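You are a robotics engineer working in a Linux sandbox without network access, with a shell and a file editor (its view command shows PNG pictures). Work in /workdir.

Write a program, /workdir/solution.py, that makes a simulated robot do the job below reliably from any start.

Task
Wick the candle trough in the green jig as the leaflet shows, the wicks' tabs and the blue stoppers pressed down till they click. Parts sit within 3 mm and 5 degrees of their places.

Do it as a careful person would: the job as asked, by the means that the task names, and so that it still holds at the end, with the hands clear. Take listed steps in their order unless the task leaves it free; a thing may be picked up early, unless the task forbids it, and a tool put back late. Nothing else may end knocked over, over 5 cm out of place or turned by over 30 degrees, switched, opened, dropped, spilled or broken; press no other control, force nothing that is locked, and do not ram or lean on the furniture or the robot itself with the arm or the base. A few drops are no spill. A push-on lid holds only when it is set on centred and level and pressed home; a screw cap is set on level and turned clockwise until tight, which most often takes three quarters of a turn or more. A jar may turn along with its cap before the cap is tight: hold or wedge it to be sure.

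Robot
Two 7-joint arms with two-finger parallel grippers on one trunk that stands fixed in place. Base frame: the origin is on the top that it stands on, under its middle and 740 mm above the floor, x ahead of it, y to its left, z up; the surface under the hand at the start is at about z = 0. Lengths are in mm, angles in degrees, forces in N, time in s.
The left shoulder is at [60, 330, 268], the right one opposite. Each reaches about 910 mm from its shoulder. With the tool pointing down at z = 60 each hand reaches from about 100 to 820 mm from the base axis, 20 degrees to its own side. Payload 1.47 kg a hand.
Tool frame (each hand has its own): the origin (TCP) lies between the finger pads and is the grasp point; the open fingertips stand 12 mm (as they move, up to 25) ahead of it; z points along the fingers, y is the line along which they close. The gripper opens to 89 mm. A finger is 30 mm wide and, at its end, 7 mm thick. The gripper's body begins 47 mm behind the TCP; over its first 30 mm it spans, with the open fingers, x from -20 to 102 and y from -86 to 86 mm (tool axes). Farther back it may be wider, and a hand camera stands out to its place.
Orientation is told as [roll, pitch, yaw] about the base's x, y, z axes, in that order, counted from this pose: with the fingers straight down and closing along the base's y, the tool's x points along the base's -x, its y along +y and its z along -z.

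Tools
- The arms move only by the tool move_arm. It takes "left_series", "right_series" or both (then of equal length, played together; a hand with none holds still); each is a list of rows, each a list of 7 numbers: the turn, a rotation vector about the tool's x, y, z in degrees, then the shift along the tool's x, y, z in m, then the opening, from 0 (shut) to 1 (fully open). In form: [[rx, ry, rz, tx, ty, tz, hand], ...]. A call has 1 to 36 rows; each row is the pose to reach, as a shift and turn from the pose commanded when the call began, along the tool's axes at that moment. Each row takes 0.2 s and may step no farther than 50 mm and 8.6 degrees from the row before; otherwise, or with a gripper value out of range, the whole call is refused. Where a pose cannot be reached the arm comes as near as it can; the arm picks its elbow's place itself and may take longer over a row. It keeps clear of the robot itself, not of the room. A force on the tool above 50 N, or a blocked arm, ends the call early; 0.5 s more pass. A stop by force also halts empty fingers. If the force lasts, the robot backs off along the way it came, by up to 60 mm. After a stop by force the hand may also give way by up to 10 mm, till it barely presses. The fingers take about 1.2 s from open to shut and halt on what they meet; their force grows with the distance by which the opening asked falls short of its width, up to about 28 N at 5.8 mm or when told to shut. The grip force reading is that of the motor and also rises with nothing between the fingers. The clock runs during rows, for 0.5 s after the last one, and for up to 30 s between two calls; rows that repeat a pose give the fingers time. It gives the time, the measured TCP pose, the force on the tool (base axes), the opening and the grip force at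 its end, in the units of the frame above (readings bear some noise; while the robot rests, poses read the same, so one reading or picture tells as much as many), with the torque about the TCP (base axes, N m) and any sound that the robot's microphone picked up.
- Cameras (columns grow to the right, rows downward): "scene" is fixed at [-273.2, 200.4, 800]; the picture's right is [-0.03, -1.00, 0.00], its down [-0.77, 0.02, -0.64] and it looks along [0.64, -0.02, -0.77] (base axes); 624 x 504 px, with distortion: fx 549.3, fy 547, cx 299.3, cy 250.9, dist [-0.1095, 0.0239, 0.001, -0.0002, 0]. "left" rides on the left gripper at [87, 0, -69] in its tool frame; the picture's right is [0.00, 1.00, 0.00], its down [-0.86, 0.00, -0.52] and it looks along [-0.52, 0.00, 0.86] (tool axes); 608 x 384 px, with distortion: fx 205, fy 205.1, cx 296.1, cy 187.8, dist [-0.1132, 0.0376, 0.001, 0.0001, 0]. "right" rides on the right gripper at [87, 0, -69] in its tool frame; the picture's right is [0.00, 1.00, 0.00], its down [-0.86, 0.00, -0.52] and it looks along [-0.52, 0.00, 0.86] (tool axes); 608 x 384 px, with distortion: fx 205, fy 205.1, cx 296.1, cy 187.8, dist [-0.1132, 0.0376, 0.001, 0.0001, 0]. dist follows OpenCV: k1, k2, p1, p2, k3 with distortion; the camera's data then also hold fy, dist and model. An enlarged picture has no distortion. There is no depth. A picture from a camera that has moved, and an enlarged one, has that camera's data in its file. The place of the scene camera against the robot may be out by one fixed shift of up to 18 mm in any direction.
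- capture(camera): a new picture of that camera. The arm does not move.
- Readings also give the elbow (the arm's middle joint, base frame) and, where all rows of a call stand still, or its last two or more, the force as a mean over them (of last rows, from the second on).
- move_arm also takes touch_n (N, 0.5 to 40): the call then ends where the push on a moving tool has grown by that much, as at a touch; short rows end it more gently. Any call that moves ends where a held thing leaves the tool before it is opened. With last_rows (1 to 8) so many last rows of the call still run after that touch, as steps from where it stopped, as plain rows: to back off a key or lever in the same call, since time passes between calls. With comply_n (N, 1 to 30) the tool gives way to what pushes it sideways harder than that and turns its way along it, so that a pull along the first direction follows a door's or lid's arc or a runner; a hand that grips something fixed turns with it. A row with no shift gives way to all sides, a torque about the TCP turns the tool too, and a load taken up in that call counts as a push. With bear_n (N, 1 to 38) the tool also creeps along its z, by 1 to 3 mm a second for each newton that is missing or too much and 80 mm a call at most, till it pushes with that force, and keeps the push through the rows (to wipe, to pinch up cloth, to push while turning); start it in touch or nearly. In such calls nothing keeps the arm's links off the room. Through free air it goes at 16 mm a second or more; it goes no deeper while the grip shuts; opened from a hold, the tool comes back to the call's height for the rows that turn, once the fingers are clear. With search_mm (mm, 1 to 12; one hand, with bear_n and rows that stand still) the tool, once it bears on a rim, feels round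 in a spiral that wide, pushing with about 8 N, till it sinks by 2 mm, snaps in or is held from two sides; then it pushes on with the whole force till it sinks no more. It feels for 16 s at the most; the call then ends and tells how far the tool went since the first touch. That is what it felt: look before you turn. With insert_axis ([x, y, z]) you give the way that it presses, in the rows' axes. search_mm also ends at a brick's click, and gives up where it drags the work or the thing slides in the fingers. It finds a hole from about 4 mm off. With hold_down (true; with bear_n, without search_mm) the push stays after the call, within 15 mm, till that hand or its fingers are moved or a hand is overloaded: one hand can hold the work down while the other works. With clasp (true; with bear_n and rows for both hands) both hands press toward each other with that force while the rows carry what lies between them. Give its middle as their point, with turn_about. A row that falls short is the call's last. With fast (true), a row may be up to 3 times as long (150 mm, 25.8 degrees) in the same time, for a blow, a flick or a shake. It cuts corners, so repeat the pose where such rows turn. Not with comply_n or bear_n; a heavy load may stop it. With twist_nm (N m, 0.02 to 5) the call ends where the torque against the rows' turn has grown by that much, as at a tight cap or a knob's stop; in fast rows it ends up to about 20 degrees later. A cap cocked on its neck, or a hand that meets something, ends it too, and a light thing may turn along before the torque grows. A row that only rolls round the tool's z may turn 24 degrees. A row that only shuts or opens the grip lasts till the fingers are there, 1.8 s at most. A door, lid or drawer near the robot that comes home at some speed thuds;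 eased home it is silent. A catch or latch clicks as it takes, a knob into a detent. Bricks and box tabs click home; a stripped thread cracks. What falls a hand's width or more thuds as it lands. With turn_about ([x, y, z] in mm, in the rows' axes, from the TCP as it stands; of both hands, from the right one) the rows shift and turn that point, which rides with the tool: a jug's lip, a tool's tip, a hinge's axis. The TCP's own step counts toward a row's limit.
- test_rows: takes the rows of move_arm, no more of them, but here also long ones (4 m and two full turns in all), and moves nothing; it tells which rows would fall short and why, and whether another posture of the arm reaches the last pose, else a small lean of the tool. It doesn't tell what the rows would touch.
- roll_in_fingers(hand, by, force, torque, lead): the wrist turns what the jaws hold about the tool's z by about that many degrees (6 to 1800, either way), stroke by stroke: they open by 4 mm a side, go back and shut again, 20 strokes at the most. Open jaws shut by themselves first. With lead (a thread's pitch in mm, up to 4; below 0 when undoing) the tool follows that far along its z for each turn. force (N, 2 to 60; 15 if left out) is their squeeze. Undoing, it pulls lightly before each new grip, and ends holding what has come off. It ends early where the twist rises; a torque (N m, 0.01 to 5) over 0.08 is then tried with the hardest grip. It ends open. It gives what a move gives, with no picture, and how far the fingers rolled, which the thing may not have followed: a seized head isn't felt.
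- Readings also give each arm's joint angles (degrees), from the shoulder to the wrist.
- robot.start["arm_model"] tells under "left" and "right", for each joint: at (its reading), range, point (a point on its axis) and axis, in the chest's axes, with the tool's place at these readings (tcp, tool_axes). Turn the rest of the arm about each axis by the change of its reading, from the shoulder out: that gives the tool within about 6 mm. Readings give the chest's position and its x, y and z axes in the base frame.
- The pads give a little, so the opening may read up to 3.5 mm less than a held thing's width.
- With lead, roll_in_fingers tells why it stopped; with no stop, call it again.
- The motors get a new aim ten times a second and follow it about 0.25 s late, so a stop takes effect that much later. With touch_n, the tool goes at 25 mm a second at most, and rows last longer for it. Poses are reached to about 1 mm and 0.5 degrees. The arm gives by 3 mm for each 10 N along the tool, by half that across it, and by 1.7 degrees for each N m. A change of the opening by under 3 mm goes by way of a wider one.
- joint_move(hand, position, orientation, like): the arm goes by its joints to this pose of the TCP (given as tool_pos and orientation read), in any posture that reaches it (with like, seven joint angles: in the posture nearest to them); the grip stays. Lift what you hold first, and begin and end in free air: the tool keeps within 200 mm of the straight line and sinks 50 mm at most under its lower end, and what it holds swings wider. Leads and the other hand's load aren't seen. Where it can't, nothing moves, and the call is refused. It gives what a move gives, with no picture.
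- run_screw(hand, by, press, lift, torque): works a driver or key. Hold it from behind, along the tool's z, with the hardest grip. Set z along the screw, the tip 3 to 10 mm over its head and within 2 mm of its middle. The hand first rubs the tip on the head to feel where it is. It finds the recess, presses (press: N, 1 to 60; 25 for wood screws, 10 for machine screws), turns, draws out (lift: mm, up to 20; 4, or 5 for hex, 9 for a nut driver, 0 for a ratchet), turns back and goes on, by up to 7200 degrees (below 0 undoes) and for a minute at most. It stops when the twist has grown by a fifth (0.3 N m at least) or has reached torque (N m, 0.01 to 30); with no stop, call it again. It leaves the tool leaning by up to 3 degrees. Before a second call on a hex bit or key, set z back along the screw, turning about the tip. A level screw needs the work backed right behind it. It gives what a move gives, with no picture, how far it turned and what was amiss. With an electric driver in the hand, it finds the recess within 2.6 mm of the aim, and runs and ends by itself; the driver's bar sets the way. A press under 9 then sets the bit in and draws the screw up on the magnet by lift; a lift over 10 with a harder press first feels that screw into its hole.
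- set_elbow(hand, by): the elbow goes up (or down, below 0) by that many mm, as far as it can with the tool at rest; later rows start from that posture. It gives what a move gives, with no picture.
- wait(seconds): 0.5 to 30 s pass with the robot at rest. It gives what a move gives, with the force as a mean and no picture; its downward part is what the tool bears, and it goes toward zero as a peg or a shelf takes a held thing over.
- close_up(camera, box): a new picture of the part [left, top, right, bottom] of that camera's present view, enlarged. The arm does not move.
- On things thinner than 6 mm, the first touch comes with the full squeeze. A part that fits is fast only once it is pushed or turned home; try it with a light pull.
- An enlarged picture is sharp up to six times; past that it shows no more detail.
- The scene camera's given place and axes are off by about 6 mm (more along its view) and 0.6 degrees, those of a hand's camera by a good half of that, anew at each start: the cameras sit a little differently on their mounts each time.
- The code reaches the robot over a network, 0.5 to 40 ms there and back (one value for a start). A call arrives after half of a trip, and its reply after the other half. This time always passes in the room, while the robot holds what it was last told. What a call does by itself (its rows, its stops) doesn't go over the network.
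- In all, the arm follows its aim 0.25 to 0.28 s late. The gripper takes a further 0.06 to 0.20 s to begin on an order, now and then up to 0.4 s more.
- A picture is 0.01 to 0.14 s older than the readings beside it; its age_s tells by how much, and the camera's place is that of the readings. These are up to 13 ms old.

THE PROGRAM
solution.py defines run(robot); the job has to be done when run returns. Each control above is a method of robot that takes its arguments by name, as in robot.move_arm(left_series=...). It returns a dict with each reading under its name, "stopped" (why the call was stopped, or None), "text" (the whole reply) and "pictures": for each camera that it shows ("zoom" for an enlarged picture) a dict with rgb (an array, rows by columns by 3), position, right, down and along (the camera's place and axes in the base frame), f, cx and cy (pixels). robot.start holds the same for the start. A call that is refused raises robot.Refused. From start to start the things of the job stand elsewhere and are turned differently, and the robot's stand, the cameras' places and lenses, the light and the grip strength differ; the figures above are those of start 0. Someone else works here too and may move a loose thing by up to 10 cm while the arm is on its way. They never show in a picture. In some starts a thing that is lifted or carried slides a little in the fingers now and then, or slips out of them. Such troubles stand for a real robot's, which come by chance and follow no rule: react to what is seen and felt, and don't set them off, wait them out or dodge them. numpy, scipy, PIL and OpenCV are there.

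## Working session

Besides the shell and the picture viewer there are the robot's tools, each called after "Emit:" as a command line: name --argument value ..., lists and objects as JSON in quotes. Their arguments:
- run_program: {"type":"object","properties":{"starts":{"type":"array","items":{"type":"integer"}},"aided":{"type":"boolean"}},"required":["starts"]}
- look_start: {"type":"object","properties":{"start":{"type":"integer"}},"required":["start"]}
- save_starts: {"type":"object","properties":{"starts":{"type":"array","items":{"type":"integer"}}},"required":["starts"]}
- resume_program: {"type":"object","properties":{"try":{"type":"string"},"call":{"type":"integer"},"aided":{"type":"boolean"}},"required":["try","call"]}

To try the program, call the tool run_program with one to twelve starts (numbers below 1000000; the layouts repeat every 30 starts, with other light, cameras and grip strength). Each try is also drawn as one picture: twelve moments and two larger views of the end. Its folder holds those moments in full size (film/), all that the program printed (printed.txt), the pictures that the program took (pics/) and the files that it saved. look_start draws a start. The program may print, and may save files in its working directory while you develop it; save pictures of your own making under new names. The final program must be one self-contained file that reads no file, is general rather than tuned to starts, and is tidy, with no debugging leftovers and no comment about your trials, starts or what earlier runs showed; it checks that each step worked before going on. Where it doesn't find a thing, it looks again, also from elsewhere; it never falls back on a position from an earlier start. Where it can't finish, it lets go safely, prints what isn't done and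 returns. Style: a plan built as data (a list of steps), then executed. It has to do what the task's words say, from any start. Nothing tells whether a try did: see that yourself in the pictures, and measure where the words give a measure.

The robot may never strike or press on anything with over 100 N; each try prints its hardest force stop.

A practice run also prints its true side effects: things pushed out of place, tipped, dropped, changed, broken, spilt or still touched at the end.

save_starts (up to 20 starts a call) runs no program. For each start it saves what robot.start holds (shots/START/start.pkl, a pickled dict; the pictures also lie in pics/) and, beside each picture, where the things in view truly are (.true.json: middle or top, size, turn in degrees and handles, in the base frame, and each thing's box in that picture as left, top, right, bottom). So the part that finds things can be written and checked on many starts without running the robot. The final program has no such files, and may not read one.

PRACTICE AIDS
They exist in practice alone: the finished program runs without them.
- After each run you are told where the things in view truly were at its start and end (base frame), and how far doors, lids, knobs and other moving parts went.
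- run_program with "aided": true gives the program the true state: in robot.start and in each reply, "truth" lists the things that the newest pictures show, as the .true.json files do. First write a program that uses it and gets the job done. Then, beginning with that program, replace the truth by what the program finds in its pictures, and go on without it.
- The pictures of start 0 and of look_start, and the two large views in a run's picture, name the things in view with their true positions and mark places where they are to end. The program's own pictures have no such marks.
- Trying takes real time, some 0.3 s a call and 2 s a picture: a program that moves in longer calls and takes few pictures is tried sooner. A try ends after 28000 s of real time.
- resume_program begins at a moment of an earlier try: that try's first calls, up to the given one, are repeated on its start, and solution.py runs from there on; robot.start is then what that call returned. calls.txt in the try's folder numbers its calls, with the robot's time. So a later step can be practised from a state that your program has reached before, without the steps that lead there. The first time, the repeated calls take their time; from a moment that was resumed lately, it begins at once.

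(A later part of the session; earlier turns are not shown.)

```bash
cd /workdir && cat parts/p8_take.py
```

```text
# ---------------------------------------------------------------- taking a part

TILTS = (0, -15, 15, -30, 30)
LIFT = 115.0  # a part is taken from this far above
CLEAR = 128.0  # the height of a part's foot at which it passes over the wicks
STEADY = (2, 0.7, 0.15, 0.2, 0.3, 0.2)  # how well a held part's pose is known: along the pads, across them, up
UNSTEADY = (1, 0.7, 1, 0.5, 2, 0.5)  # the same for one that had fallen over
SLIDING = (0.6, 0.7, 6, 0.3, 3, 0.3)  # and how it may sink and swing between the pads

Hold = namedtuple("Hold", "cost kind spot tool")  # tool: the tool's pose in the part's own frame


def standing_holds(thing):
    """The ways to hold a part that stands; a tilted finger takes it nearer to its corner."""
    for kind in [KINDS[thing.name]] + [BY_ONE_WALL] * (thing.name == "trough"):
        for tilt, (x, y) in itertools.product(TILTS, kind.spots):
            side = 1 if tilt >= 0 else -1
            corner = flat(x + side * 15 * (1 - abs(tilt) / 45) ** 1.5, y, max(kind.floor, 2 - thing.place[2, 3]))
            tool = corner @ pose(turn=(0, tilt, 0)) @ FINGERS_DOWN @ flat(side * 15, 0, -fingertip(kind.width))
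            yield Hold(3 * abs(x) + 5 * abs(y), kind, (x, y), tool)


def fallen_holds(thing, solids):
    """The same for a part that has fallen over: the pads' lower corners go as far past its axis as there is room."""
    kind, span = thing.kind, thing.kind.opening / 2 + 7
    swept = box(np.linspace(-15, 15, 13), np.linspace(-span, span, 17), (0.5, -8, -25, -50)).reshape(-1, 4, 3)
    leans = [(0, side) for side in (0, -0.5, 0.5, -1, 1)]
    leans += [(side * tilt, side) for tilt in (15, 30, 45, 55) for side in (-1, 1)]
    turns = range(0, 360, 15) if thing.name == "stopper" else (90, 270)
    for along, turn, (tilt, side) in itertools.product(kind.pinches, turns, leans):
        heading = yaw_of(thing.place @ flat(yaw=90)) + turn
        point = flat(*moved(thing.place, (0, 0, along)), heading) @ pose(turn=(0, tilt, 0)) @ FINGERS_DOWN
        for margin, room in ((6, 1), (4.5, 0.6), (3.5, 0.6), (2.5, 0.4), (1.3, -1)):
            tips = point @ flat(side * (15 - margin), 0, margin)
            if (distance(solids, moved(tips, swept)) > (room, 1, 1, 1)).all():
                cost = 100 / margin + 5 * abs(side) + 20 * (turn % 180 != 90) + 30 * abs(np.sin(np.radians(2 * turn)))
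                yield Hold(cost, kind, None, inv(thing.place) @ tips @ flat(z=-fingertip(kind.width)))
                break


def spun(place, turns):
    return [place @ flat(yaw=yaw) for yaw in np.linspace(0, 360, turns, endpoint=False)]


def track(tool, height):
    """Three poses on the way straight down to a tool pose."""
    return [raised(tool, height), raised(tool, height / 2), tool]


def set_tracks(places, in_hand):
    return [track(place @ inv(in_hand), CLEAR - place[2, 3]) for place in places]


def pick_tracks(cell, hand, thing, hold):
    """The tool's tracks down to a part, and an added cost for those from which the camera would not see it."""
    places = spun(thing.place, thing.kind.turns if abs(thing.place[2, 2]) > 0.95 else 1)
    tracks = [track(place @ hold.tool, LIFT) for place in places]
    return tracks, np.where(cell.in_sight(hand, [poses[0] for poses in tracks], thing.place[:3, 3] + 8 * UP), 0, 60)


def choose(cell, thing, holds, places, barred):
    """The hand and the hold that suit both taking a part and bringing it to one of the places, with the postures."""
    options, least, best = [], np.inf, None
    for hold, hand in itertools.product(holds, cell.hands):
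        tilts = tilt_of(np.array([thing.place, places[0]]) @ hold.tool)
        key = hand.side, *np.round(np.r_[hold.tool[2, :3] * 10, hold.tool[2, 3] / 8])
        cost = hold.cost + barred[key] + barred[hold.spot] + barred[hand] + 0.4 * tilts.sum() + tilts @ tilts / 100
        if tilts.max() < 63 and abs((places[0] @ hold.tool)[2, 1]) < 0.1:
            options.append((cost + 12 * (hand is not cell.active) + 12 * (not hand.eye.calibrated), key, hand, hold))
    for cost, key, hand, hold in sorted(options, key=lambda option: option[0]):
        if cost >= least:
            break
        space, postures = cell.space(hand, alone=True), []
        for (tracks, extra), opening in ((pick_tracks(cell, hand, thing, hold), hold.kind.opening),
                                         ((set_tracks(places, inv(hold.tool)), 0), hold.kind.release)):
            if cost < least:
                costs, joints = hand.chain.postures(np.array(tracks), hand_balls(opening), space, None)
                cost += (costs + extra).min()
                postures += list(joints[(costs + extra).argmin()])
        if cost < least:
            least, best = cost, (key, hand, hold, postures)
    return best


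def measure(cell, thing, views, reach):
    """Updates the place of a part on the bench, and of its holder, from views; false if it is not there."""
    holder = thing.holder
    if holder and thing.name == "wick":
        place, match = fit(SHAPES["pockets"], holder.place, views, reach=reach, hiding=cell.hiding("wick"))
        place = place @ inv(holder.place) @ thing.place
        if len(views) > 1:  # from a single side, a wick may not stand out against its holder
            match = min(match, fit(thing.shape[1:], place, views, (1, 1, 0, 1, 1, 0), 2.5)[1])
    else:
        play = FLAT if thing.long else ROUND
        place, match = fit(thing.shape, thing.place, views, play, reach, pivot=flat(*thing.place[:3, 3]))
        if thing.long:
            match = min(match, ends_match(views[0], place, thing.shape[0]))
    enough = 0.25 if thing.name == "wick" and thing.state == "loose" and not holder else 0.45
    if match < enough or apart(place, thing.place) > (2.5 if thing.state == "fallen" else 1.5 * reach):
        return False
    if holder:
        cell.shift(holder, place @ inv(thing.place) @ holder.place)
    if thing.state != "fallen":
        thing.place = place
    return True


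def confirm(cell, hand, thing, reach):
    """Looks whether a part still is within reach (mm) of where it was."""
    shown = [thing, thing.holder] if thing.holder and thing.name == "wick" else [thing]
    view = hand.look(np.vstack([each.surroundings(reach + 4) for each in shown]))
    if not measure(cell, thing, [view], reach):
        thing.state = "lost"
        raise Trouble(f"the {thing.name} is not where it was")


def pick(cell, hand, thing, hold):
    """Takes a part and lifts it; one that stands is kept in sight all the way down."""
    kind, fallen = hold.kind, thing.state == "fallen"
    hand.grip(kind.opening)
    tracks, extra = pick_tracks(cell, hand, thing, hold)
    thing.place = tracks[hand.reach(tracks, extra)][-1] @ inv(hold.tool)
    confirm(cell, hand, thing, 4 if fallen else 16)
    hand.glide(raised(thing.place @ hold.tool, 24 if fallen else kind.height - kind.floor + 12))
    if not fallen:
        confirm(cell, hand, thing, 4)
    if hand.glide(raised(thing.place @ hold.tool, -1.8 * fallen), 2 if fallen else 25, touch=4):
        if apart(hand.tool, thing.place @ hold.tool) > 3:
            thing.state = "lost"
            raise Trouble(f"the fingers met something on the way to the {thing.name}")
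        hand.glide(hand.tool)
    if not fallen:
        confirm(cell, hand, thing, 3)
    hand.grip(0)
    if not max(0.8 * kind.width - 1, kind.width - 5) < hand.width < (1.4 if fallen else 1.1) * kind.width + 1:
        thing.state = "lost"
        raise Trouble(f"the fingers did not close on the {thing.name}")
    thing.kind, thing.in_hand, thing.play = kind, inv(hand.tool) @ thing.place, UNSTEADY if fallen else STEADY
    thing.in_hand[1, 3] = inv(hold.tool)[1, 3]  # the fingers have centred it
    hand.load, thing.state, thing.home, thing.holder, thing.step = thing, "held", thing.place, None, None
    lift(hand)


def lift(hand):
    """Lifts the part just taken; one that reaches under the robot's own parts is drawn out sideways first."""
    balls, start, space = hand.balls(), hand.aim, hand.cell.space(hand)
    ways = np.vstack([ring(radius, 0)[::4] for radius in (0, 30, 60, 90)])
    points = moved(start, balls[:, :3]) + (ways[:, None] + np.arange(35, 120, 10)[:, None] * UP)[:, :, None]
    large, small = ((distance(each, points) - balls[:, 3]).min((1, 2)) for each in (STAND + space.large, space.small))
    if large[0] < -2:
        start = flat(*ways[np.argmax(np.minimum(np.minimum(large, small), 8) - 0.03 * norm(ways, axis=1))]) @ start
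        hand.glide(raised(start, 35))
    hand.glide(raised(start, 100))
    if hand.load.long:  # a long part that hangs askew must not be carried over the jig
        check_hold(hand)


def check_hold(hand):
    """Looks how the part lies in the fingers now; returns the picture."""
    thing = hand.load
    thing.place = hand.tool @ thing.in_hand
    view = hand.look(np.vstack([thing.surroundings(8), thing.place[:3, 3] - 30 * UP]))
    expected = hand.tool @ thing.in_hand
    pads = flat(*moved(hand.tool, (0, 0, 18)), yaw_of(hand.tool))
    place, match = fit(thing.shape, expected, [view], thing.play, 3, pivot=pads)
    if match < 0.75 or abs((inv(pads) @ (place - expected))[0, 3]) > 1.1:
        slid, better = fit(thing.shape, expected, [view], SLIDING, 10, pivot=pads)
        place, match = (slid, better) if better > match - 0.05 else (place, match)
    if match < 0.4:
        raise Trouble(f"the {thing.name} has shifted in the fingers")
    thing.place, thing.in_hand = place, inv(hand.tool) @ place
    return view


def let_go(hand, state):
    thing, hand.load = hand.load, None
    thing.place, thing.state = hand.tool @ thing.in_hand, state
    hand.grip(thing.kind.release)


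def put_down(hand, places):
    """Sets the held part down at the best of some places; unless it stands there, it will have to be looked for."""
    thing = hand.load
    tracks = set_tracks([raised(place, 8) for place in places], thing.in_hand)
    index = hand.reach(tracks, balls=hand_balls(thing.kind.release))
    hover, _, goal = tracks[index]
    if not hand.glide(goal, touch=4):
        hand.glide(raised(goal, -24), 1, touch=3)
    let_go(hand, "loose" if lean_of(places[index]) < 7 else "lost")
    thing.place = places[index]
    hand.rise(hover[2, 3])
```

```bash
cd /workdir && cat parts/pa_seat.py
```

```text
# ---------------------------------------------------------------- seating a part

NUDGES = ((0, 0), (0, 0), (1.3, 0), (-1.3, 0), (0, 1.3), (0, -1.3))  # along the tool's x and y


def approach(hand, goal, height, step=25.0):
    """Sinks to that height over goal and settles there; false if something is in the way."""
    if hand.glide(raised(goal, height), step, touch=8):
        return False
    hand.settle(raised(goal, height))
    return True


def press(hand, goal, force, stride):
    """Pushes towards goal and past it, bit by bit, till something clicks or takes that force; true if it clicked."""
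    sounds = hand.cell.sounds
    before = len(sounds)
    for height in np.arange(hand.aim[2, 3] - goal[2, 3] - stride, -12, -stride):
        if hand.force[2] > force or "snap" in sounds[before:]:
            break
        hand.glide(raised(goal, height), 1, give=True)
    return "snap" in sounds[before:]


def set_down(hand, goal, gates):
    """Lowers the held part through each gate till it bears, and centres it; false if it is blocked."""
    for gate, step in zip(gates, (25, 2)):
        if not approach(hand, goal, gate + 2, step):
            return False
    hand.glide(raised(goal, -6), 1, touch=8)
    gap = hand.tool[2, 3] - goal[2, 3]
    if gap < 4.5:
        hand.glide(raised(goal, gap + 1), give=True)
        hand.settle(raised(goal, gap + 1))
    return gap < 4.5


def snap_in(hand, goal, gates):
    """Presses the held wick's tab into its ring; false if it does not click."""
    before = len(hand.cell.sounds)
    if approach(hand, goal, gates[0] + 2):
        press(hand, goal, 10, 1.5)
    return "snap" in hand.cell.sounds[before:]


def thread_on(hand, goal, gates):
    """Brings the wick's tip just into the held stopper, to let that slide down: a firm hand would lever the tab out."""
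    if approach(hand, goal, gates[0] + 1, 4):
        for _ in range(7):
            if hand.force[2] > 4:
                break
            if hand.tool[2, 3] - goal[2, 3] < gates[0] - 1.4:
                return True
            hand.glide(raised(hand.aim, -0.8))
    return False


def release_places(step, thing, seat):
    """The ways in which a part can stand over its seat, at the height of the last gate."""
    return spun(raised(seat, step.gates[-1] - seat[2, 3]), thing.kind.turns)


def seat_part(hand, step, seat):
    """Carries the held part over its seat, puts it in and lets go; a stopper is lined up with the tip of its wick."""
    thing = hand.load
    tracks = set_tracks(release_places(step, thing, seat), thing.in_hand)
    seat = spun(seat, thing.kind.turns)[hand.reach(tracks, balls=hand_balls(thing.kind.release))]
    hover = hand.aim[2, 3]
    for nudge in NUDGES:
        view, target = check_hold(hand), seat
        if thing.name == "stopper":
            tip = raised(seat, WICK_TOP - BAR_TOP)
            tip, match = fit(SHAPES["tip"], tip, [view], (1.2, 1.2, 0.7, 0, 0, 0), 2.5, thing.bodies())
            target = raised(tip, (seat - tip)[2, 3]) if match > 0.7 else seat
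        goal = target @ inv(thing.in_hand)
        goal = flat(*moved(flat(yaw=yaw_of(goal)), (*nudge, 0))) @ goal
        if step.insert(hand, goal, [gate - seat[2, 3] for gate in step.gates]):
            let_go(hand, "seated")
            thing.place = target
        hand.rise(hover, 2 if thing.name == "bar" else 25)
        if not hand.load:
            return
    raise Trouble(f"the {thing.name} does not go in")


def press_on(cell, thing):
    """Presses a seated wick by its tip, or a stopper with a finger on each side of its wick.

    Returns how far above the part's seated height the fingers stopped.
    """
    hand, point = cell.active, thing.place[:3, 3] + thing.kind.height * UP
    opening, force, stride = (0, 5, 0.8) if thing.name == "wick" else (9, 12, 1.2)
    hand.grip(opening)
    ways = list(itertools.product(yaw_of(hand.aim @ FINGERS_DOWN) + np.arange(0, 360, 30), TILTS))
    goals = [flat(*point, yaw) @ pose(turn=(0, tilt, 0)) @ FINGERS_DOWN @ flat(z=-fingertip(opening))
             for yaw, tilt in ways]
    hover = CLEAR + 12 - point[2]
    tracks = [track(raised(goal, 14), hover - 14) for goal in goals]
    goal = goals[hand.reach(tracks, [1.2 * abs(tilt) for _, tilt in ways])]
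    before = len(cell.sounds)
    hand.glide(raised(goal, 4 if thing.name == "wick" else 8), 2, touch=4)
    if "snap" not in cell.sounds[before:]:
        press(hand, goal, force, stride)
    height = hand.tool[2, 3] - goal[2, 3]
    hand.rise(goal[2, 3] + hover, 2)
    return height


def secure(cell, seat):
    """Presses the seated parts till each has clicked, and once more for each tab that popped out meanwhile."""
    def away(part):
        return norm((part.place - seat)[:2, 3])

    wicks, stoppers = (sorted(cell.all(name, "seated"), key=away) for name in ("wick", "stopper"))
    queue = stoppers[:1] + wicks + stoppers[1:]
    for _ in range(16):
        owed = len(wicks + stoppers) + cell.sounds.count("pop") - cell.sounds.count("snap")
        if owed <= 0 or not queue:
            cell.sounds += ["snap"] * owed
            return
        part, before = queue.pop(0), len(cell.sounds)
        height = press_on(cell, part)
        heard = cell.sounds[before:]
        if "snap" not in heard and height < -6:
            part.state = "lost"
            raise Trouble(f"a {part.name} is not in its place")
        if "snap" not in heard and height > 3:
            raise Trouble(f"a {part.name} does not go down")
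        if "pop" in heard:
            again = [wick for wick in wicks if wick is not part or heard[-1] == "pop"]
            queue = again + [each for each in queue if each not in again]
    raise Trouble("a wick's tab does not stay in its ring")


def inspect(cell, things):
    """Looks at the jig from both sides; returns those of the seated things that are not seen at their places."""
    hand, jig, views, amiss = cell.active, cell.one("jig"), [], []
    for turn in (60, 240):
        yaws = yaw_of(jig.place) + turn + np.array([0, 30, 60, -25, 85])
        if cell.visit(hand, jig.place[:3, 3] + 60 * UP, 240, yaws, (0, -12, 15)):
            views.append(hand.look(moved(jig.place, box((-130, 130), (-45, 45), (0, 110)))))
    for thing in things if views else ():
        hiding = {"trough": [moved(jig.place, part) for part in POSTS + GUIDES] + cell.hiding("bar"),
                  "bar": cell.hiding("stopper")}.get(thing.name, [])
        shape, place = thing.shape, thing.place
        if thing.name == "wick":
            shape, place = SHAPES["tip"], raised(place, WICK_LENGTH)
        seen, match = fit(shape, place, views, (2, 2, 1, 1, 1, 1), 4, hiding)
        if match < (0.15 if thing.name == "wick" else 0.55) or norm((seen - place)[:2, 3]) > 3.5:
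            amiss.append(thing)
    return amiss


# ---------------------------------------------------------------- the plan

# A part goes to x, z of its base. Gates are the heights of its foot at which it passes something tight on the way.
Step = namedtuple("Step", "part base x z gates insert")
PLAN = [
    Step("trough", "jig", 0, PLATE_TOP, (68, 22), set_down),
    *(Step("wick", "trough", x, RING_FLOOR - PLATE_TOP, (21.5,), snap_in) for x in SEATS),
    Step("bar", "jig", 0, POCKET_FLOOR, (WICK_TOP, 68), set_down),
    *(Step("stopper", "trough", x, BAR_TOP - PLATE_TOP, (WICK_TOP + 5,), thread_on) for x in SEATS),
]


def seat_of(cell, step):
    return cell.one(step.base).place @ flat(step.x, 0, step.z)


def stopovers(cell, thing):
    """Sets of places in the open for a fallen part: upright, lying on or just over the bench, or as it is now."""
    spots = [place for spot in cell.open_spots(thing.place[:3, 3]) for place in spun(flat(*spot), 6)]
    lying, present = pose(turn=(0, 90, 0)), pose(turn=turn_of(thing.place))
    ways = [(np.eye(4), 0)] * (thing.name == "wick") + [(lying, 0), (lying, 15), (present, 0)]
    return [[spot @ raised(attitude, gap - np.vstack(bodies(thing.name, attitude))[:, 2].min()) for spot in spots]
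            for attitude, gap in ways if spots]


def fetch(cell, step, thing, barred):
    """Takes a part so that it can go to its seat; a fallen one may first be stood up or laid down in the open."""
    seats = release_places(step, thing, seat_of(cell, step))
    holds, aims = list(standing_holds(thing)), [seats]
    if thing.state == "fallen":
        holds = list(fallen_holds(thing, cell.solids(but=thing)))
        aims = [seats] * (thing.name == "stopper") + stopovers(cell, thing)
    for places in aims:
        choice = choose(cell, thing, holds, places, barred)
        if choice:
            key, hand, hold, postures = choice
            barred.update({key: 50, hold.spot: 50})
            cell.use(hand, postures)
            pick(cell, hand, thing, hold)
            if places is not seats:
                put_down(hand, places)
            return
    thing.mishaps += 3
    raise Trouble(f"no hand can take the {thing.name} and seat it")


def back_off(cell):
    """Puts back what the working hand holds and lifts the hand out of the way."""
    hand = cell.active
    if hand.load:
        hand.rise(hand.aim[2, 3] + CLEAR - (hand.tool @ hand.load.in_hand)[2, 3], 2)
        put_down(hand, [hand.load.home])
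    hand.grip(max(hand.opening, min(hand.width + 20, FULL_OPENING)))
    hand.rise(170)


def next_part(cell, name):
    """The part to go on with; one that keeps failing, or has fallen among its standing fellows, is left till later."""
    def rank(thing):
        crowded = any(apart(thing.place, other.place) < 150 for other in cell.all(name, "loose"))
        return thing.mishaps // 3, thing.state == "fallen" and crowded
    return min(cell.all(name, "loose", "fallen"), key=rank)


def carry_out(cell, step):
    """Does one step of the plan; after a mishap it finds the part again and has another go."""
    barred, thing, shaken = Counter(), None, False
    for _ in range(14):
        try:
            if shaken:
                shaken = False
                back_off(cell)
            for each in cell.things:
                if each.state == "lost":
                    search(cell, each)
            if not thing or thing.state != "seated":
                thing = next_part(cell, step.part)
                fetch(cell, step, thing, barred)
            if thing.state == "held":
                seat_part(cell.active, step, seat_of(cell, step))
            if thing.state == "seated":
                secure(cell, seat_of(cell, step))
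                if step.insert is not set_down or not inspect(cell, [thing]):
                    thing.step = step
                    return
                thing.state = "lost"
                raise Trouble(f"the {thing.name} does not sit right")
        except Trouble as trouble:
            print(f"{trouble}; trying again")
            barred[cell.active] += 10
            shaken = True
            if thing:
                thing.mishaps += 1
    raise Hopeless(f"the {step.part} could not be put in")


def undone(cell):
    """The steps of the plan whose part is not in its seat."""
    return [step for step in PLAN if all(thing.step is not step for thing in cell.all(step.part, "seated"))]


def give_up(cell):
    """Puts back what is held or, failing that, lowers it till it bears and lets it go there."""
    hand = cell.active
    for lower in (False, True):
        try:
            if lower and hand.load:
                hand.glide(raised(hand.aim, -hand.aim[2, 3]), touch=4)
                let_go(hand, "lost")
            return back_off(cell)
        except (Hopeless, Trouble) as trouble:
            print(trouble)


def run(robot):
    cell = Cell(robot)
    try:
        cell.survey()
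        while undone(cell):
            carry_out(cell, undone(cell)[0])
        amiss = inspect(cell, [thing for thing in cell.things if thing.state == "seated"])
        secure(cell, cell.one("jig").place)
        print(f"Not seen in place: {', '.join(thing.name for thing in amiss)}" if amiss else "The trough is wicked.")
    except (Hopeless, Trouble) as trouble:
        print(f"Stopped, as {trouble}. Not done: {', '.join(step.part for step in undone(cell)) or 'the last check'}")
        give_up(cell)
```

```bash
cd /workdir && cat parts/p9_recover.py parts/p6_hand.py; cat dev/full.py; cat dev/lg.sh; cat dev/debug.py
```

```text
# ---------------------------------------------------------------- finding a thing again

ASLANT = (10, 10, 10, 0, 10, 10)  # a long part may have come down with one end on something
TUMBLED = (4, 4, 4, 20, 20, 0)


def look_round(cell, middle, span):
    """Pictures of the bench within span of a point, slanting in from four sides or as many as a hand gets to."""
    views = []
    for hand in (cell.active, cell.other(cell.active)):
        if len(views) < 3:
            cell.use(hand)
            for yaw in yaw_of(hand.aim @ FINGERS_DOWN) + np.array([0, 90, 180, 270]):
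                yaws = yaw + np.array([0, -25, 25])
                if (cell.visit(hand, middle, 150 + span, yaws, (-25, -12))
                        or cell.visit(hand, middle, 200 + span, yaws, (0, 25))):
                    views.append(hand.look(middle + box((-span, span), (-span, span), (0,))))
    return views


def find_flat(cell, thing, views, middle, span):
    """Looks for the jig, the trough, the bar or a part's holder; true if the thing is then in view."""
    target = thing.holder or thing
    near = cell.bench_top(0) & (norm(GRID - middle[:2], axis=2) < 1.5 * span)
    for _, place in Survey(views, cell.hiding("leaflet")).find(PATTERNS[target.name.split()[-1]], near, 2):
        if thing.holder:
            place, match = fit(target.shape, place, views, reach=14)
        else:
            place, match = fit(target.shape, raised(place, 6), views, ASLANT, 16)
        if match > (0.55 if thing.kind else 0.3):
            cell.shift(target, place if thing.kind else flat(*place[:2, 3], 0, yaw_of(place)))
            return not thing.holder or measure(cell, thing, views, 4)
    return False


class Sighting:
    """Tells, for points in space, how well several pictures agree on a wick or stopper that is not accounted for."""

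    def __init__(self, cell, name, views, middle):
        self.views, self.images, self.cell = views, [], cell
        self.known = [part for thing in cell.all(name, "loose", "seated") for part in thing.solids()]
        for view in views:
            image = view.colours["blue"]
            if name == "wick":
                scale = view.focal[0] / norm(view.camera[:3, 3] - middle)
                level = view.rgb.min(2)
                ground = cv2.morphologyEx(level, cv2.MORPH_OPEN, np.ones((int(4 * scale + 4) | 1,) * 2, "u1"))
                image = ramp((level - ground) / (np.maximum(ground, np.median(level)) + 30), 0.05, 0.3)
                image *= 1 - 0.7 * np.maximum(view.colours["green"], view.colours["purple"])
            self.images.append(np.where(view.sight(cell.hiding("leaflet")) == FAR, image, -1).astype("f4"))

    def at(self, points):
        """points is (rows, columns, 3); the picture that agrees best is left out, since it may show mere glare."""
        values = np.array([sample(image, view.project(points)[0], -1) for view, image in zip(self.views, self.images)])
        seen, values = values > -0.1, np.maximum(values, 0)
        score = (values.sum(0) - values.max(0)) / np.maximum(seen.sum(0) - 1, 1.5)
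        on_bench = (abs(moved(inv(self.cell.bench), points)[..., :2]) < self.cell.half).all(2)
        return score * on_bench * (distance(self.known, points) > 4) * (points[..., 2] > -1)

    def best(self, middle, span, pitch, count):
        """The points over the bench round middle at which the pictures agree best, and their scores."""
        steps = np.arange(-span, span, pitch)
        plane, found = middle + np.stack(np.meshgrid(steps, steps, [0]), -1)[:, :, 0], []
        for z in np.arange(1, 80, pitch):
            score = self.at(plane + z * UP).ravel()
            top = np.argsort(-score)[:count]
            found.append(np.column_stack([plane.reshape(-1, 3)[top] + z * UP, score[top]]))
        found = np.vstack(found)
        found = found[np.argsort(-found[:, 3])[:count]]
        return found[:, :3], found[:, 3]


def stray_wicks(sighting, middle, span):
    """The two poses, tab at either end, of the best wick-long line."""
    points = sighting.best(middle, span, 1.5, 1000)[0]
    a, b = points[np.random.default_rng(0).integers(len(points), size=(2, 60000))]
    keep = np.nonzero(abs(norm(b - a, axis=1) - 55) < 35)[0][:6000]
    if not keep.size:
        return []
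    axes = (b - a)[keep] / norm((b - a)[keep], axis=1, keepdims=True)
    lines = (a + b)[keep, None] / 2 + np.arange(-96, 97, 3)[:, None] * axes[:, None]
    sums = np.cumsum(sighting.at(lines), 1)
    score = 2 * (sums[:, 35:-5] - sums[:, 5:-35]) - (sums[:, 40:] - sums[:, :-40])
    if score.max() <= 5:
        return []
    line, start = np.unravel_index(score.argmax(), score.shape)
    centre = lines[line, start + 20] + 1.5 * axes[line]
    return [pointing(centre - WICK_LENGTH / 2 * axis, axis) for axis in (axes[line], -axes[line])]


def stray_stoppers(sighting, middle, span):
    """The poses in which a stopper may rest at the best blue blob."""
    points, score = sighting.best(middle, span, 2.5, 150)
    near = cdist(points, points) < 11
    blob = near[(near @ score).argmax()]
    if score[blob].sum() < 20:
        return []
    centre = np.average(points[blob], 0, score[blob])
    attitudes = [(0, 0), (0, 180), *itertools.product(range(0, 360, 45), (49, 90))]
    return [flat(*centre, yaw) @ pose(turn=(0, lean, 0)) @ flat(z=-6) for yaw, lean in attitudes]


def hovering(cell, thing, place):
    """How far a stopper at that place would be above or inside what bears it; its holder's holes take its spigot."""
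    holes = moved(cell.one("stopper holder").place, [(x, 0, 14) for x in SLOTS])
    if thing.name != "stopper" or lean_of(place) < 10 and norm(holes - place[:3, 3], axis=1).min() < 3:
        return 0
    return abs(distance(cell.solids(but=thing), np.vstack(bodies(thing.name, place))).min())


def find_stray(cell, thing, views, middle, span):
    """Looks for a wick or a stopper that may lie anyhow, then looks closer; true if it is found."""
    strays, centre = (stray_wicks, flat(z=45)) if thing.name == "wick" else (stray_stoppers, flat(z=6))
    holder = cell.one(thing.name + " holder")
    if norm(holder.place[:3, 3] - middle) < span + 40:
        place, match = fit(holder.shape, holder.place, views, reach=8)
        cell.shift(holder, place if match > 0.5 else holder.place)
    guesses = strays(Sighting(cell, thing.name, views, middle), middle, span)
    if guesses:
        middle, span = (guesses[0] @ centre)[:3, 3] * (1, 1, 0), centre[2, 3] + 20
        views = look_round(cell, middle + 10 * UP, span)
        guesses = strays(Sighting(cell, thing.name, views, middle), middle, span) if len(views) > 1 else []
    fits = [fit(thing.shape, guess, views, TUMBLED, 4, pivot=guess @ centre) for guess in guesses]
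    place, match = max(fits, key=lambda each: each[1] - 0.04 * hovering(cell, thing, each[0]), default=(None, 0))
    if match > 0.5:
        standing = lean_of(place) < 7
        thing.place = pointing((place @ centre)[:3, 3], UP if standing else place[:3, 2]) @ inv(centre)
        thing.state, thing.holder = "loose" if standing else "fallen", None
    return match > 0.5


def search(cell, thing):
    """Looks for a lost thing round where it was last, then farther and farther out."""
    last, small = thing.place[:3, 3] * (1, 1, 0), thing.name in ("wick", "stopper")
    tiles = [np.r_[point, 0] for point in GRID[::60, ::60][cell.bench_top(40)[::60, ::60]] if norm(point) < 800]
    tiles.sort(key=lambda tile: norm(tile - last))
    for middle, span in [(last, 110), (last, 200), *((tile, 170) for tile in tiles)]:
        views = look_round(cell, middle, span)
        if len(views) > 1 and (thing.holder or not small) and find_flat(cell, thing, views, middle, span):
            thing.state = "loose"
        if thing.state != "lost" or len(views) > 1 and small and find_stray(cell, thing, views, middle, span):
            return
    raise Hopeless(f"the {thing.name} is nowhere to be seen")


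# ---------------------------------------------------------------- one hand

FULL_OPENING = 89.0
BALL = np.vstack([ring(np.cos(a), np.sin(a))[::4] for a in np.radians([-70, -35, 0, 35, 70])])


def row(change, opening):
    return [*turn_of(change).tolist(), *(change[:3, 3] / 1000).tolist(), opening / FULL_OPENING]


class Hand:
    """Moves one arm, keeps track of its commanded pose and takes its pictures."""

    def __init__(self, cell, side):
        self.cell, self.robot, self.side = cell, cell.robot, side
        self.chain = Chain(self.robot.start, side)
        self.note(self.robot.start)
        self.aim, self.opening, self.load = self.tool, FULL_OPENING, None
        picture = self.robot.start["pictures"][side]
        axes = Rotation.from_matrix(np.transpose([picture[key] for key in ("right", "down", "along")]))
        camera = pose(picture["position"], axes.as_rotvec(degrees=True))
        self.eye, self.mount = Eye(), inv(self.tool) @ camera
        self.lens = View(picture, self.eye, camera)

    def note(self, reply):
        turn = Rotation.from_euler("xyz", reply[self.side + "_orientation"], degrees=True).as_rotvec(degrees=True)
        self.tool = pose(reply[self.side + "_tool_pos"], turn) @ FINGERS_DOWN
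        self.joints = np.array(reply[self.side + "_joint angles"], float)
        self.width, self.force = reply[self.side + "_gripper_width"], np.array(reply[self.side + "_force"])

    def call(self, control, **arguments):
        """Runs one of the robot's controls and says why it stopped, if it did."""
        try:
            reply = control(**arguments)
        except self.robot.Refused as refusal:
            raise Trouble(f"a move of the {self.side} arm was refused: {refusal}") from None
        for hand in self.cell.hands:
            hand.note(reply)
        self.cell.sounds += re.findall("snap|pop", "".join(re.findall("^heard.*", reply["text"], re.MULTILINE)))
        stopped = reply["stopped"] or ""
        if self.load and ("left the tool" in stopped or self.width < self.load.kind.width / 2 - 0.2):
            self.aim = self.tool
            self.load.place, self.load.state = self.tool @ self.load.in_hand, "lost"
            name, self.load = self.load.name, None
            raise Slipped(f"the {name} left the fingers")
        if stopped and not re.search("as was asked|left the tool", stopped):
            self.aim = self.tool
            self.cell.knocks += 1
            if self.cell.knocks == 3:
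                raise Hopeless("the arms keep meeting something unseen")
        return stopped

    def rows(self, goal, step):
        """Rows along the straight way to goal that ease into it."""
        change = inv(self.aim) @ goal
        length = max(norm(change[:3, 3]), 4 * norm(turn_of(change)), 1e-6)
        left, stride = [0.0], min(1.0, step)
        while left[-1] + stride < length:
            left.append(left[-1] + stride)
            stride = min(2 * stride, step)
        shares = 1 - np.array(left[::-1]) / length
        return [row(pose(share * change[:3, 3], share * turn_of(change)), self.opening) for share in shares]

    def glide(self, goal, step=25.0, touch=None, give=False):
        """Goes straight to goal by up to step mm a row; true if a push of touch N ended that early."""
        start = self.aim
        step = max(step, max(apart(start, goal), 4 * norm(turn_of(inv(start) @ goal))) / 30)
        options = {"touch_n": touch} if touch else {}
        stopped = self.call(self.robot.move_arm, **{self.side + "_series": self.rows(goal, step)}, **options)
        if stopped and "as was asked" in stopped:
            way, change = goal[:3, 3] - start[:3, 3], inv(start) @ goal
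            share = np.clip((self.tool - start)[:3, 3] @ way / max(way @ way, 1e-6), 0, 1)
            self.aim = start @ pose(share * change[:3, 3], share * turn_of(change))
            return True
        if stopped or apart(self.tool, goal) > (12 if touch or give else 6):
            self.aim = self.tool
            raise Trouble(f"the {self.side} hand did not get where it was sent ({stopped or 'out of reach'})")
        self.aim = goal
        return False

    def settle(self, goal):
        """Nudges the hand till it reads as right over goal, since the joints stick and slip by a millimetre."""
        for count in range(8):
            error = (goal - self.tool)[:2, 3]
            if norm(error) < 0.35:
                return
            lead = np.clip((self.aim - goal)[:2, 3] + 0.6 * error, -1, 1)
            self.glide(flat(*lead, 0.3 * (count % 2)) @ goal, 2, give=True)

    def rise(self, height, step=25.0):
        """Goes straight up to that height, unless it is there already."""
        if height > self.aim[2, 3]:
            self.glide(raised(self.aim, height - self.aim[2, 3]), step)

    def can_glide(self, *goals):
        """Whether the arm, as it stands, can go straight through these poses."""
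        rows = [row(inv(self.aim) @ goal, self.opening) for goal in goals]
        return "fall short" not in " ".join(self.robot.test_rows(**{self.side + "_series": rows}))

    def grip(self, opening):
        self.opening = opening
        self.call(self.robot.move_arm, **{self.side + "_series": [row(np.eye(4), opening)]})

    def balls(self):
        """The balls of the hand and of what it holds."""
        balls = hand_balls(self.width)
        if self.load:
            own = np.array(self.load.kind.balls, float)
            balls = np.vstack([balls, np.column_stack([moved(self.load.in_hand, own[:, :3]), own[:, 3]])])
        return balls

    def travel(self, joints):
        """Goes to a posture along a free way, in short hops so that the robot keeps to that way."""
        route = self.chain.route(self.joints, joints, self.balls(), self.cell.space(self), 85 if self.load else 150)
        for start, end in zip(route, route[1:]):
            hops = 1 + int(max(abs(end - start)[:6].max() / 40, abs(end - start)[6] / 120))
            for posture in np.linspace(start, end, hops + 1)[1:]:
                goal = self.chain.forward(posture)[0]
                angles = Rotation.from_matrix((goal @ FINGERS_DOWN)[:3, :3]).as_euler("xyz", degrees=True)
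                stopped = self.call(self.robot.joint_move, hand=self.side, position=goal[:3, 3].tolist(),
                                    orientation=angles.tolist(), like=posture.tolist())
                self.aim = self.tool if stopped else goal
                if stopped:
                    raise Trouble(f"the {self.side} arm was stopped: {stopped}")

    def reach(self, tracks, extra=0.0, balls=None):
        """Goes to the start of the best of some tracks and returns its index."""
        balls = hand_balls(self.opening) if balls is None else balls
        cost, joints = self.chain.postures(np.array(tracks), balls, self.cell.space(self), self.joints)
        cost, reason = cost + extra, f"the {self.side} hand can't get there"
        for index in np.argsort(cost)[:5]:
            if np.isinf(cost[index]):
                break
            try:
                self.travel(joints[index, 0])
            except Slipped:
                raise
            except Trouble as trouble:
                reason = str(trouble)
                continue
            if len(tracks[index]) == 1 or self.can_glide(*tracks[index][1:]):
                return index
        raise Trouble(reason)

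    def look(self, points=None):
        """A picture from where the hand is: enlarged round some points, or the whole view."""
        self.call(self.robot.wait, seconds=1.0)
        low, high = np.zeros(2), self.lens.size
        if points is not None:
            pixels = self.lens.project(points, self.tool @ self.mount @ self.eye.fix)[0]
            size = np.clip(np.ptp(pixels, axis=0) + 12, self.lens.size / 6, self.lens.size)
            low = np.clip((pixels.min(0) + pixels.max(0) - size) / 2, 0, self.lens.size - size)
            high = low + size
        if ((high - low) / self.lens.size).max() > 0.6:
            picture = self.robot.capture(camera=self.side)["pictures"][self.side]
        else:
            box_ = [int(value) for value in (*low, *high)]
            picture = self.robot.close_up(camera=self.side, box=box_)["pictures"]["zoom"]
        return View(picture, self.eye, self.tool @ self.mount, self.robot_parts())

    def robot_parts(self):
        """The convex parts of the robot that may show in this hand's picture."""
        parts = [moved(self.tool, part) for part in finger_parts(self.width)]
        for to_local, half, radius in STAND:
            points = moved(inv(to_local), (box(*zip(-half, half))[:, None] + radius * BALL).reshape(-1, 3))
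            parts.append(np.maximum(points, (-FAR, -FAR, 0)))
        for hand in self.cell.hands:
            centres, radii = hand.chain.balls(hand.joints, hand_balls(hand.width))
            count = 13 if hand is self else len(radii)
            parts += [centre + radius * BALL for centre, radius in zip(centres[0, :count], radii)]
        return parts
import sys,time,pickle,glob,os
sys.path.insert(0,'/workdir/dev')
import data as _data
exec(''.join(open(f).read() for f in sorted(glob.glob('/workdir/parts/p*.py'))))
np.set_printoptions(suppress=True,precision=2,linewidth=190)
def show(T): return '%s yaw %.2f lean %.2f'%(T[:3,3],yaw_of(T),lean_of(T))
class Fake:
    Refused=KeyError
    def __init__(s,start): s.start=start
_C=pickle.load(open('/workdir/dev/coarse.pkl','rb'))
def mkcell(s):
    st,pics,T=_data.survey(s); B,half,out=_C[s]; get=lambda n:[o[2] for o in out if o[0]==n][0]
    cell=Cell(Fake(st)); cell.bench,cell.half=B,half
    def tr(n,z=0):
        c=[flat(*t['centre'][:2],z,t['yaw']) for t in T if t['name']==n]
        if c: return c[0]
        if n.endswith('holder'):
            P=np.array([t['centre'][:2] for t in T if t['name']==('trough wick' if n[0]=='w' else 'wick stopper')]); return min([o[2] for o in out if o[0]=='holder'],key=lambda H:norm(H[:2,3]-P.mean(0)))
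        return raised(get(n.split()[-1]),z)
    L=tr('leaflet'); L0=get('leaflet')
    if L[:3,1]@L0[:3,1]<0: L=L@flat(yaw=180)
    cell.things=[Thing('leaflet',L),Thing('jig',get('jig')),Thing('trough',tr('candle trough')),Thing('bar',tr('centring bar',12))]
    for name,h in(('wick',6),('stopper',14)):
        H=Thing(name+' holder',tr(name+' holder')); cell.things+=[H]+[Thing(name,H.place@flat(x,0,h),H) for x in SLOTS]
    fw=L[:3,1]; ax=np.argmax(abs(fw@B[:3,:2])); sg=np.sign(fw@B[:3,ax]); n=B[:3,ax]*sg; l=np.cross(UP,n)
    for d,h in((n,half[ax]),(l,half[1-ax])): cell.walls.append(solid(flat(*(B[:3,3]+d*(h+500))[:2],yaw=np.degrees(np.arctan2(d[1],d[0]))),(500,3000,3000)))
    return cell
def cam_of(p):
    M=np.eye(4); M[:3]=np.column_stack([p[k] for k in('right','down','along','position')]); return M
def getview(R,n,fix=None):
    pic,cast,f,parts=pickle.load(open('%s/v%03d.pkl'%(R,n),'rb')); e=Eye(); e.cast=cast; e.fix=f if fix is None else fix
    return View(dict(pic,rgb=cv2.imdecode(pic['rgb'],1)),e,pic['mount'] if 'mount' in pic else cam_of(pic),parts)
def getfit(R,n):
    d=pickle.load(open('%s/f%03d.pkl'%(R,n),'rb')); d['V']=[getview(R,k,f) for k,f in zip(d['views'],d['fix'])]; return d
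def tile(ims,cols,name='a'):
    h=max(i.shape[0] for i in ims); w=max(i.shape[1] for i in ims)
    ims=[np.pad(i,((0,h-i.shape[0]),(0,w-i.shape[1]),(0,0))) for i in ims]; ims+=[ims[0]*0]*(-len(ims)%cols)
    cv2.imwrite('/workdir/v/%s.png'%name,np.vstack([np.hstack(ims[i:i+cols]) for i in range(0,len(ims),cols)]))
def survey_views(s):
    st,pics,T=_data.survey(s); cell=Cell(Fake(st)); V=[]
    for tag in('up','pitch'):
        P={p['cam']:p for p in pics if p['tag']==tag}
        for h in cell.hands:
            h.tool=cam_of(P[h.side])@inv(h.mount); h.joints=h.chain.solve(h.tool[None],h.joints[None],30)[0][0]
        V+=[View(P[h.side],h.eye,cam_of(P[h.side]),h.robot_parts()) for h in cell.hands]
    for h in cell.hands: h.eye.tune(np.vstack([v.rgb for v in V if v.eye is h.eye]))
    for v in V: v.classify()
    return cell,V,T
def draw(view, shape, place, hiding=()):
    im = np.ascontiguousarray(np.clip(view.rgb, 0, 255).astype('u1')[:, :, ::-1])
    pts, nrm, found, st = find_edges(view, place, shape, view.sight(hiding), 0.6, False)
    if len(pts):
        px = view.project(moved(place, pts))[0]; e = abs(((px - found) * nrm).sum(1))
        for a, s, x in zip(px, st, e): cv2.circle(im, tuple((a * 16).astype(int).tolist()), 10, (0, 255, 0) if s > .2 and x < 1.5 else (0, 0, 255), -1, 16, 4)
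    return im
def refit(R,n,**kw):
    d=getfit(R,n); shape=kw.pop('shape',SHAPES[d['name']] if len(d['shape'])==len(SHAPES.get(d['name'],[])) else d['shape'])
    a=dict(play=d['play'],reach=d['reach'],hiding=d['hiding'],pivot=d['pivot']); a.update(kw); t0=time.time()
    P,q=fit(shape,d['guess'],d['V'],**a); ref=inv(d['pivot']) if d['pivot'] is not None else np.eye(4)
    print(n,d['name'],'q%.2f'%q,show(ref@P),'d',(ref@P-ref@d['guess'])[:3,3],'%.1fs'%(time.time()-t0))
    return draw(d['V'][0],shape,P,a['hiding'])
def crop(view,shape,place,centre,half=60,k=4,hiding=()):
    im=np.ascontiguousarray(np.clip(view.rgb*1.3,0,255).astype('u1')[:,:,::-1]); p=view.project(np.array([centre],float))[0][0]
    c=cv2.resize(cv2.getRectSubPix(im,(2*half+1,2*half+1),tuple(map(float,p))),None,fx=k,fy=k,interpolation=cv2.INTER_CUBIC)
    pts,nrm,found,st=find_edges(view,place,shape,view.sight(hiding),0.6,False)
    if len(pts):
        for a in view.project(moved(place,pts))[0]: cv2.circle(c,tuple((((a-p+half+.5)*k-.5)*16).astype(int).tolist()),14,(0,255,0),-1,16,4)
    return c
def _mk():
    s=open('/workdir/dev/debug.py').read(); i=s.index('def _restore'); j=s.index('_look_round = '); return s[i:j]
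exec(_mk())
def lastq(R,n):
    import re
    q={}
    for l in open(R+'/log.txt'):
        m=re.match(r'\s*\d+ (\d+) joint (\w) .* q \[([^\]]*)\]',l)
        if m and int(m[1])<=n: q[m[2]]=np.array(m[3].split(),float)
    return q
def snapcell(R,n):
    snap=pickle.load(open('%s/s%03d.pkl'%(R,n),'rb')); cell=_restore(Fake(snap['start']),snap)
    for h in cell.hands:
        q=lastq(R,n).get(h.side[0],h.joints); h.joints=h.chain.solve(h.aim[None],q[None])[0][0]; h.tool=h.aim; h.width=h.opening
    return cell,snap
#!/bin/bash
# lg.sh run  : short event log
grep '##' /workdir/runs/$1/log.txt | sed 's/np.float64//g; s/\.0)//g; s/[(),]//g; s/## //; s/ \+/ /g; s/; trying again//' | grep -vE "check (wick|stopper|bar)|^ ?[0-9]+ slid|STEP [a-z]+ loose" | cut -c1-150 | uniq -f1


# ======== development wrapper (not part of the solution)
import time as _time, pickle as _pickle, traceback as _tb, builtins as _b
np.set_printoptions(suppress=True, precision=2, linewidth=200)
_log = open('log.txt', 'w'); _T0 = _time.time(); _N = [0, 0]; _TRUTH = [[]]
def _say(*a):
    _b.print('%4.0f' % (_time.time() - _T0), *a, file=_log, flush=True)
def print(*a):
    _b.print(*a); _say('##', *a)
def _show(T): return '%s y%.1f l%.1f' % (T[:3, 3], yaw_of(T), lean_of(T))
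def _draw(view, shape, place, hiding=()):
    im = np.ascontiguousarray(np.clip(view.rgb, 0, 255).astype('u1')[:, :, ::-1])
    pts, nrm, found, st = find_edges(view, place, shape, view.sight(hiding), 0.6, False)
    if len(pts):
        px = view.project(moved(place, pts))[0]; e = abs(((px - found) * nrm).sum(1))
        for a, s, x in zip(px, st, e): cv2.circle(im, tuple((a * 16).astype(int).tolist()), 10, (0, 255, 0) if s > .2 and x < 1.5 else (0, 0, 255), -1, 16, 4)
    return im
_fit = fit
def fit(shape, guess, views, play=FLAT, reach=12.0, hiding=(), pivot=None, calibrate=False):
    place, match = _fit(shape, guess, views, play, reach, hiding, pivot, calibrate)
    name = ([k for k, v in SHAPES.items() if v is shape or v[0] is shape[0] or v[-1] is shape[0]] or ['other'])[0]
    _N[1] += 1
    _pickle.dump(dict(name=name, shape=shape, guess=guess, views=[v.number for v in views], play=play, reach=reach, hiding=hiding, pivot=pivot, place=place, fix=[v.eye.fix for v in views]), open('f%03d.pkl' % _N[1], 'wb'))
    for k, v in enumerate(views[:6]): cv2.imwrite('f%03d_%d.jpg' % (_N[1], k), _draw(v, shape, place, hiding), [1, 88])
    ref = inv(pivot) if pivot is not None else np.eye(4)
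    _say('  fit%03d' % _N[1], name, 'q%.2f' % match, _show(ref @ place), 'd', (ref @ place - ref @ guess)[:3, 3], ('CAL %s %s' % (views[0].eye.fix[:3, 3], turn_of(views[0].eye.fix)) if calibrate else ''))
    if play is SLIDING: _say('## slid?', name, (ref @ place - ref @ guess)[:3, 3], 'q%.2f' % match)
    return place, match
_vinit = View.__init__
def _view_init(self, picture, eye, mount, robot_parts=()):
    _vinit(self, picture, eye, mount, robot_parts)
    _N[0] += 1; self.number = _N[0]
    _pickle.dump((dict(picture, mount=mount, rgb=cv2.imencode('.png', picture['rgb'])[1]), eye.cast, eye.fix, [np.asarray(p, 'f4') for p in robot_parts]), open('v%03d.pkl' % _N[0], 'wb'))
View.__init__ = _view_init
class _Spy:
    def __init__(s, robot): s._r = robot; s.start = robot.start; s.Refused = robot.Refused; s.n = 0
    def __getattr__(s, name):
        def call(**kw):
            s.n += 1
            try: r = getattr(s._r, name)(**kw)
            except s.Refused as e:
                _say(s.n, name, 'REFUSED', e); raise
            if 'truth' in r: _TRUTH[0] = r['truth']
            if 'pop' in r['text']: _say('## POP at call', s.n)
            if name in ('move_arm', 'joint_move'):
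                h = kw.get('hand') or ('left' if 'left_series' in kw else 'right')
                extra = [l for l in r['text'].split('\n') if not l.startswith(('left_', 'right_', 'chest', 'time_s', 'left joints', 'right joints', 'stopped'))]
                _say(s.n, name[:5], h[0], 't%.0f' % r['time_s'], r[h + '_tool_pos'], np.round(r[h + '_orientation']).astype(int), 'F', r[h + '_force'], 'w', r[h + '_gripper_width'],
                     ('q %s dq %.0f' % (np.round(r[h + '_joint angles']).astype(int), abs(np.array(kw['like']) - r[h + '_joint angles']).max()) if 'like' in kw else 'n%d' % len(kw[h + '_series'])),
                     'touch %s' % kw['touch_n'] if 'touch_n' in kw else '', 'STOP ' + r['stopped'][:40] if r['stopped'] else '', ' '.join(extra)[:150])
            elif name == 'test_rows' and 'fall short' in ' '.join(r): _say(s.n, name, r['text'][:300])
            return r
        return call
def _mark(cell, step):
    things = [dict(vars(t), holder=cell.things.index(t.holder) if t.holder else None, kind=None, shape=None, step=PLAN.index(t.step) if t.step else None) for t in cell.things]
    hands = [dict(aim=h.aim, opening=h.opening, load=cell.things.index(h.load) if h.load else None, eye=vars(h.eye)) for h in cell.hands]
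    snap = dict(things=things, hands=hands, walls=cell.walls, bench=cell.bench, half=cell.half, bare=cell.bare, sounds=cell.sounds, step=PLAN.index(step),
                active=cell.hands.index(cell.active) if cell.active else None, truth=_TRUTH[0],
                start=cell.robot.start)
    _pickle.dump(snap, open('s%03d.pkl' % cell.robot.n, 'wb'))
def _restore(robot, snap):
    now, robot.start = robot.start, snap['start']; cell = Cell(robot)
    cell.walls, cell.bench, cell.half, cell.sounds = snap['walls'], snap['bench'], snap['half'], snap['sounds']
    cell.bare = snap['bare'] if 'bare' in snap else cell.bench_top(30)
    cell.things = [Thing(t['name'], t['place']) for t in snap['things']]
    for t, d in zip(cell.things, snap['things']):
        vars(t).update({k: v for k, v in d.items() if k not in ('kind', 'shape')}, holder=None if d['holder'] is None else cell.things[d['holder']], step=None if d.get('step') is None else PLAN[d['step']])
    for h, d in zip(cell.hands, snap['hands']):
        h.aim, h.opening, h.load = d['aim'], d['opening'], None if d['load'] is None else cell.things[d['load']]; vars(h.eye).update(d['eye']); h.note(now)
    cell.active = cell.hands[snap['active'] or 0]
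    return cell
_look_round = look_round
def look_round(cell, middle, span):
    views = _look_round(cell, middle, span); seen = {}
    _pickle.dump(dict(views=[v.number for v in views], middle=middle, span=span, truth=_TRUTH[0], bench=cell.bench, half=cell.half, things=[(t.name, t.place, t.state) for t in cell.things]), open('h%03d.pkl' % cell.robot.n, 'wb'))
    _say('## look_round h%03d' % cell.robot.n, middle, span, len(views))
    return views
_RESUME = None
_run = run
def run(robot):
    spy = _Spy(robot)
    try:
        if _RESUME:
            import base64, zlib
            spy.n, snap = _RESUME[0], _pickle.loads(zlib.decompress(base64.b64decode(_RESUME[1])))
            _go_on(_restore(spy, snap), snap['step'])
        else: _run(spy)
    except Exception:
        print(_tb.format_exc()[-500:])
    print('real time %.0f' % (_time.time() - _T0))
def _go_on(cell, k):
    for step in PLAN[k:]: carry_out(cell, step)
_find_stray = find_stray
def find_stray(cell, thing, views, middle, span):
    found = _find_stray(cell, thing, views, middle, span)
    c = moved(thing.place, (0, 0, 45 if thing.name == 'wick' else 4))
    T = [t for t in _TRUTH[0] if t['name'] == ('trough wick' if thing.name == 'wick' else 'wick stopper')]
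    _say('## stray', thing.name, found, thing.state, c, 'lean %.0f' % lean_of(thing.place), 'truth', min([t['centre'] for t in T], key=lambda p: norm(p - c), default=None))
    return found
_choose = choose
def choose(cell, thing, holds, places, barred):
    r = _choose(cell, thing, holds, places, barred)
    if r: _say("## STEP", thing.name, thing.state, r[0], "lean %.0f" % lean_of(places[0]))
    return r
_STEP = [None]; _carry_out = carry_out; _back_off = back_off
def carry_out(cell, step):
    _STEP[0] = step; _mark(cell, step); _carry_out(cell, step)
def back_off(cell):
    _back_off(cell); _mark(cell, _STEP[0] or PLAN[0])
```

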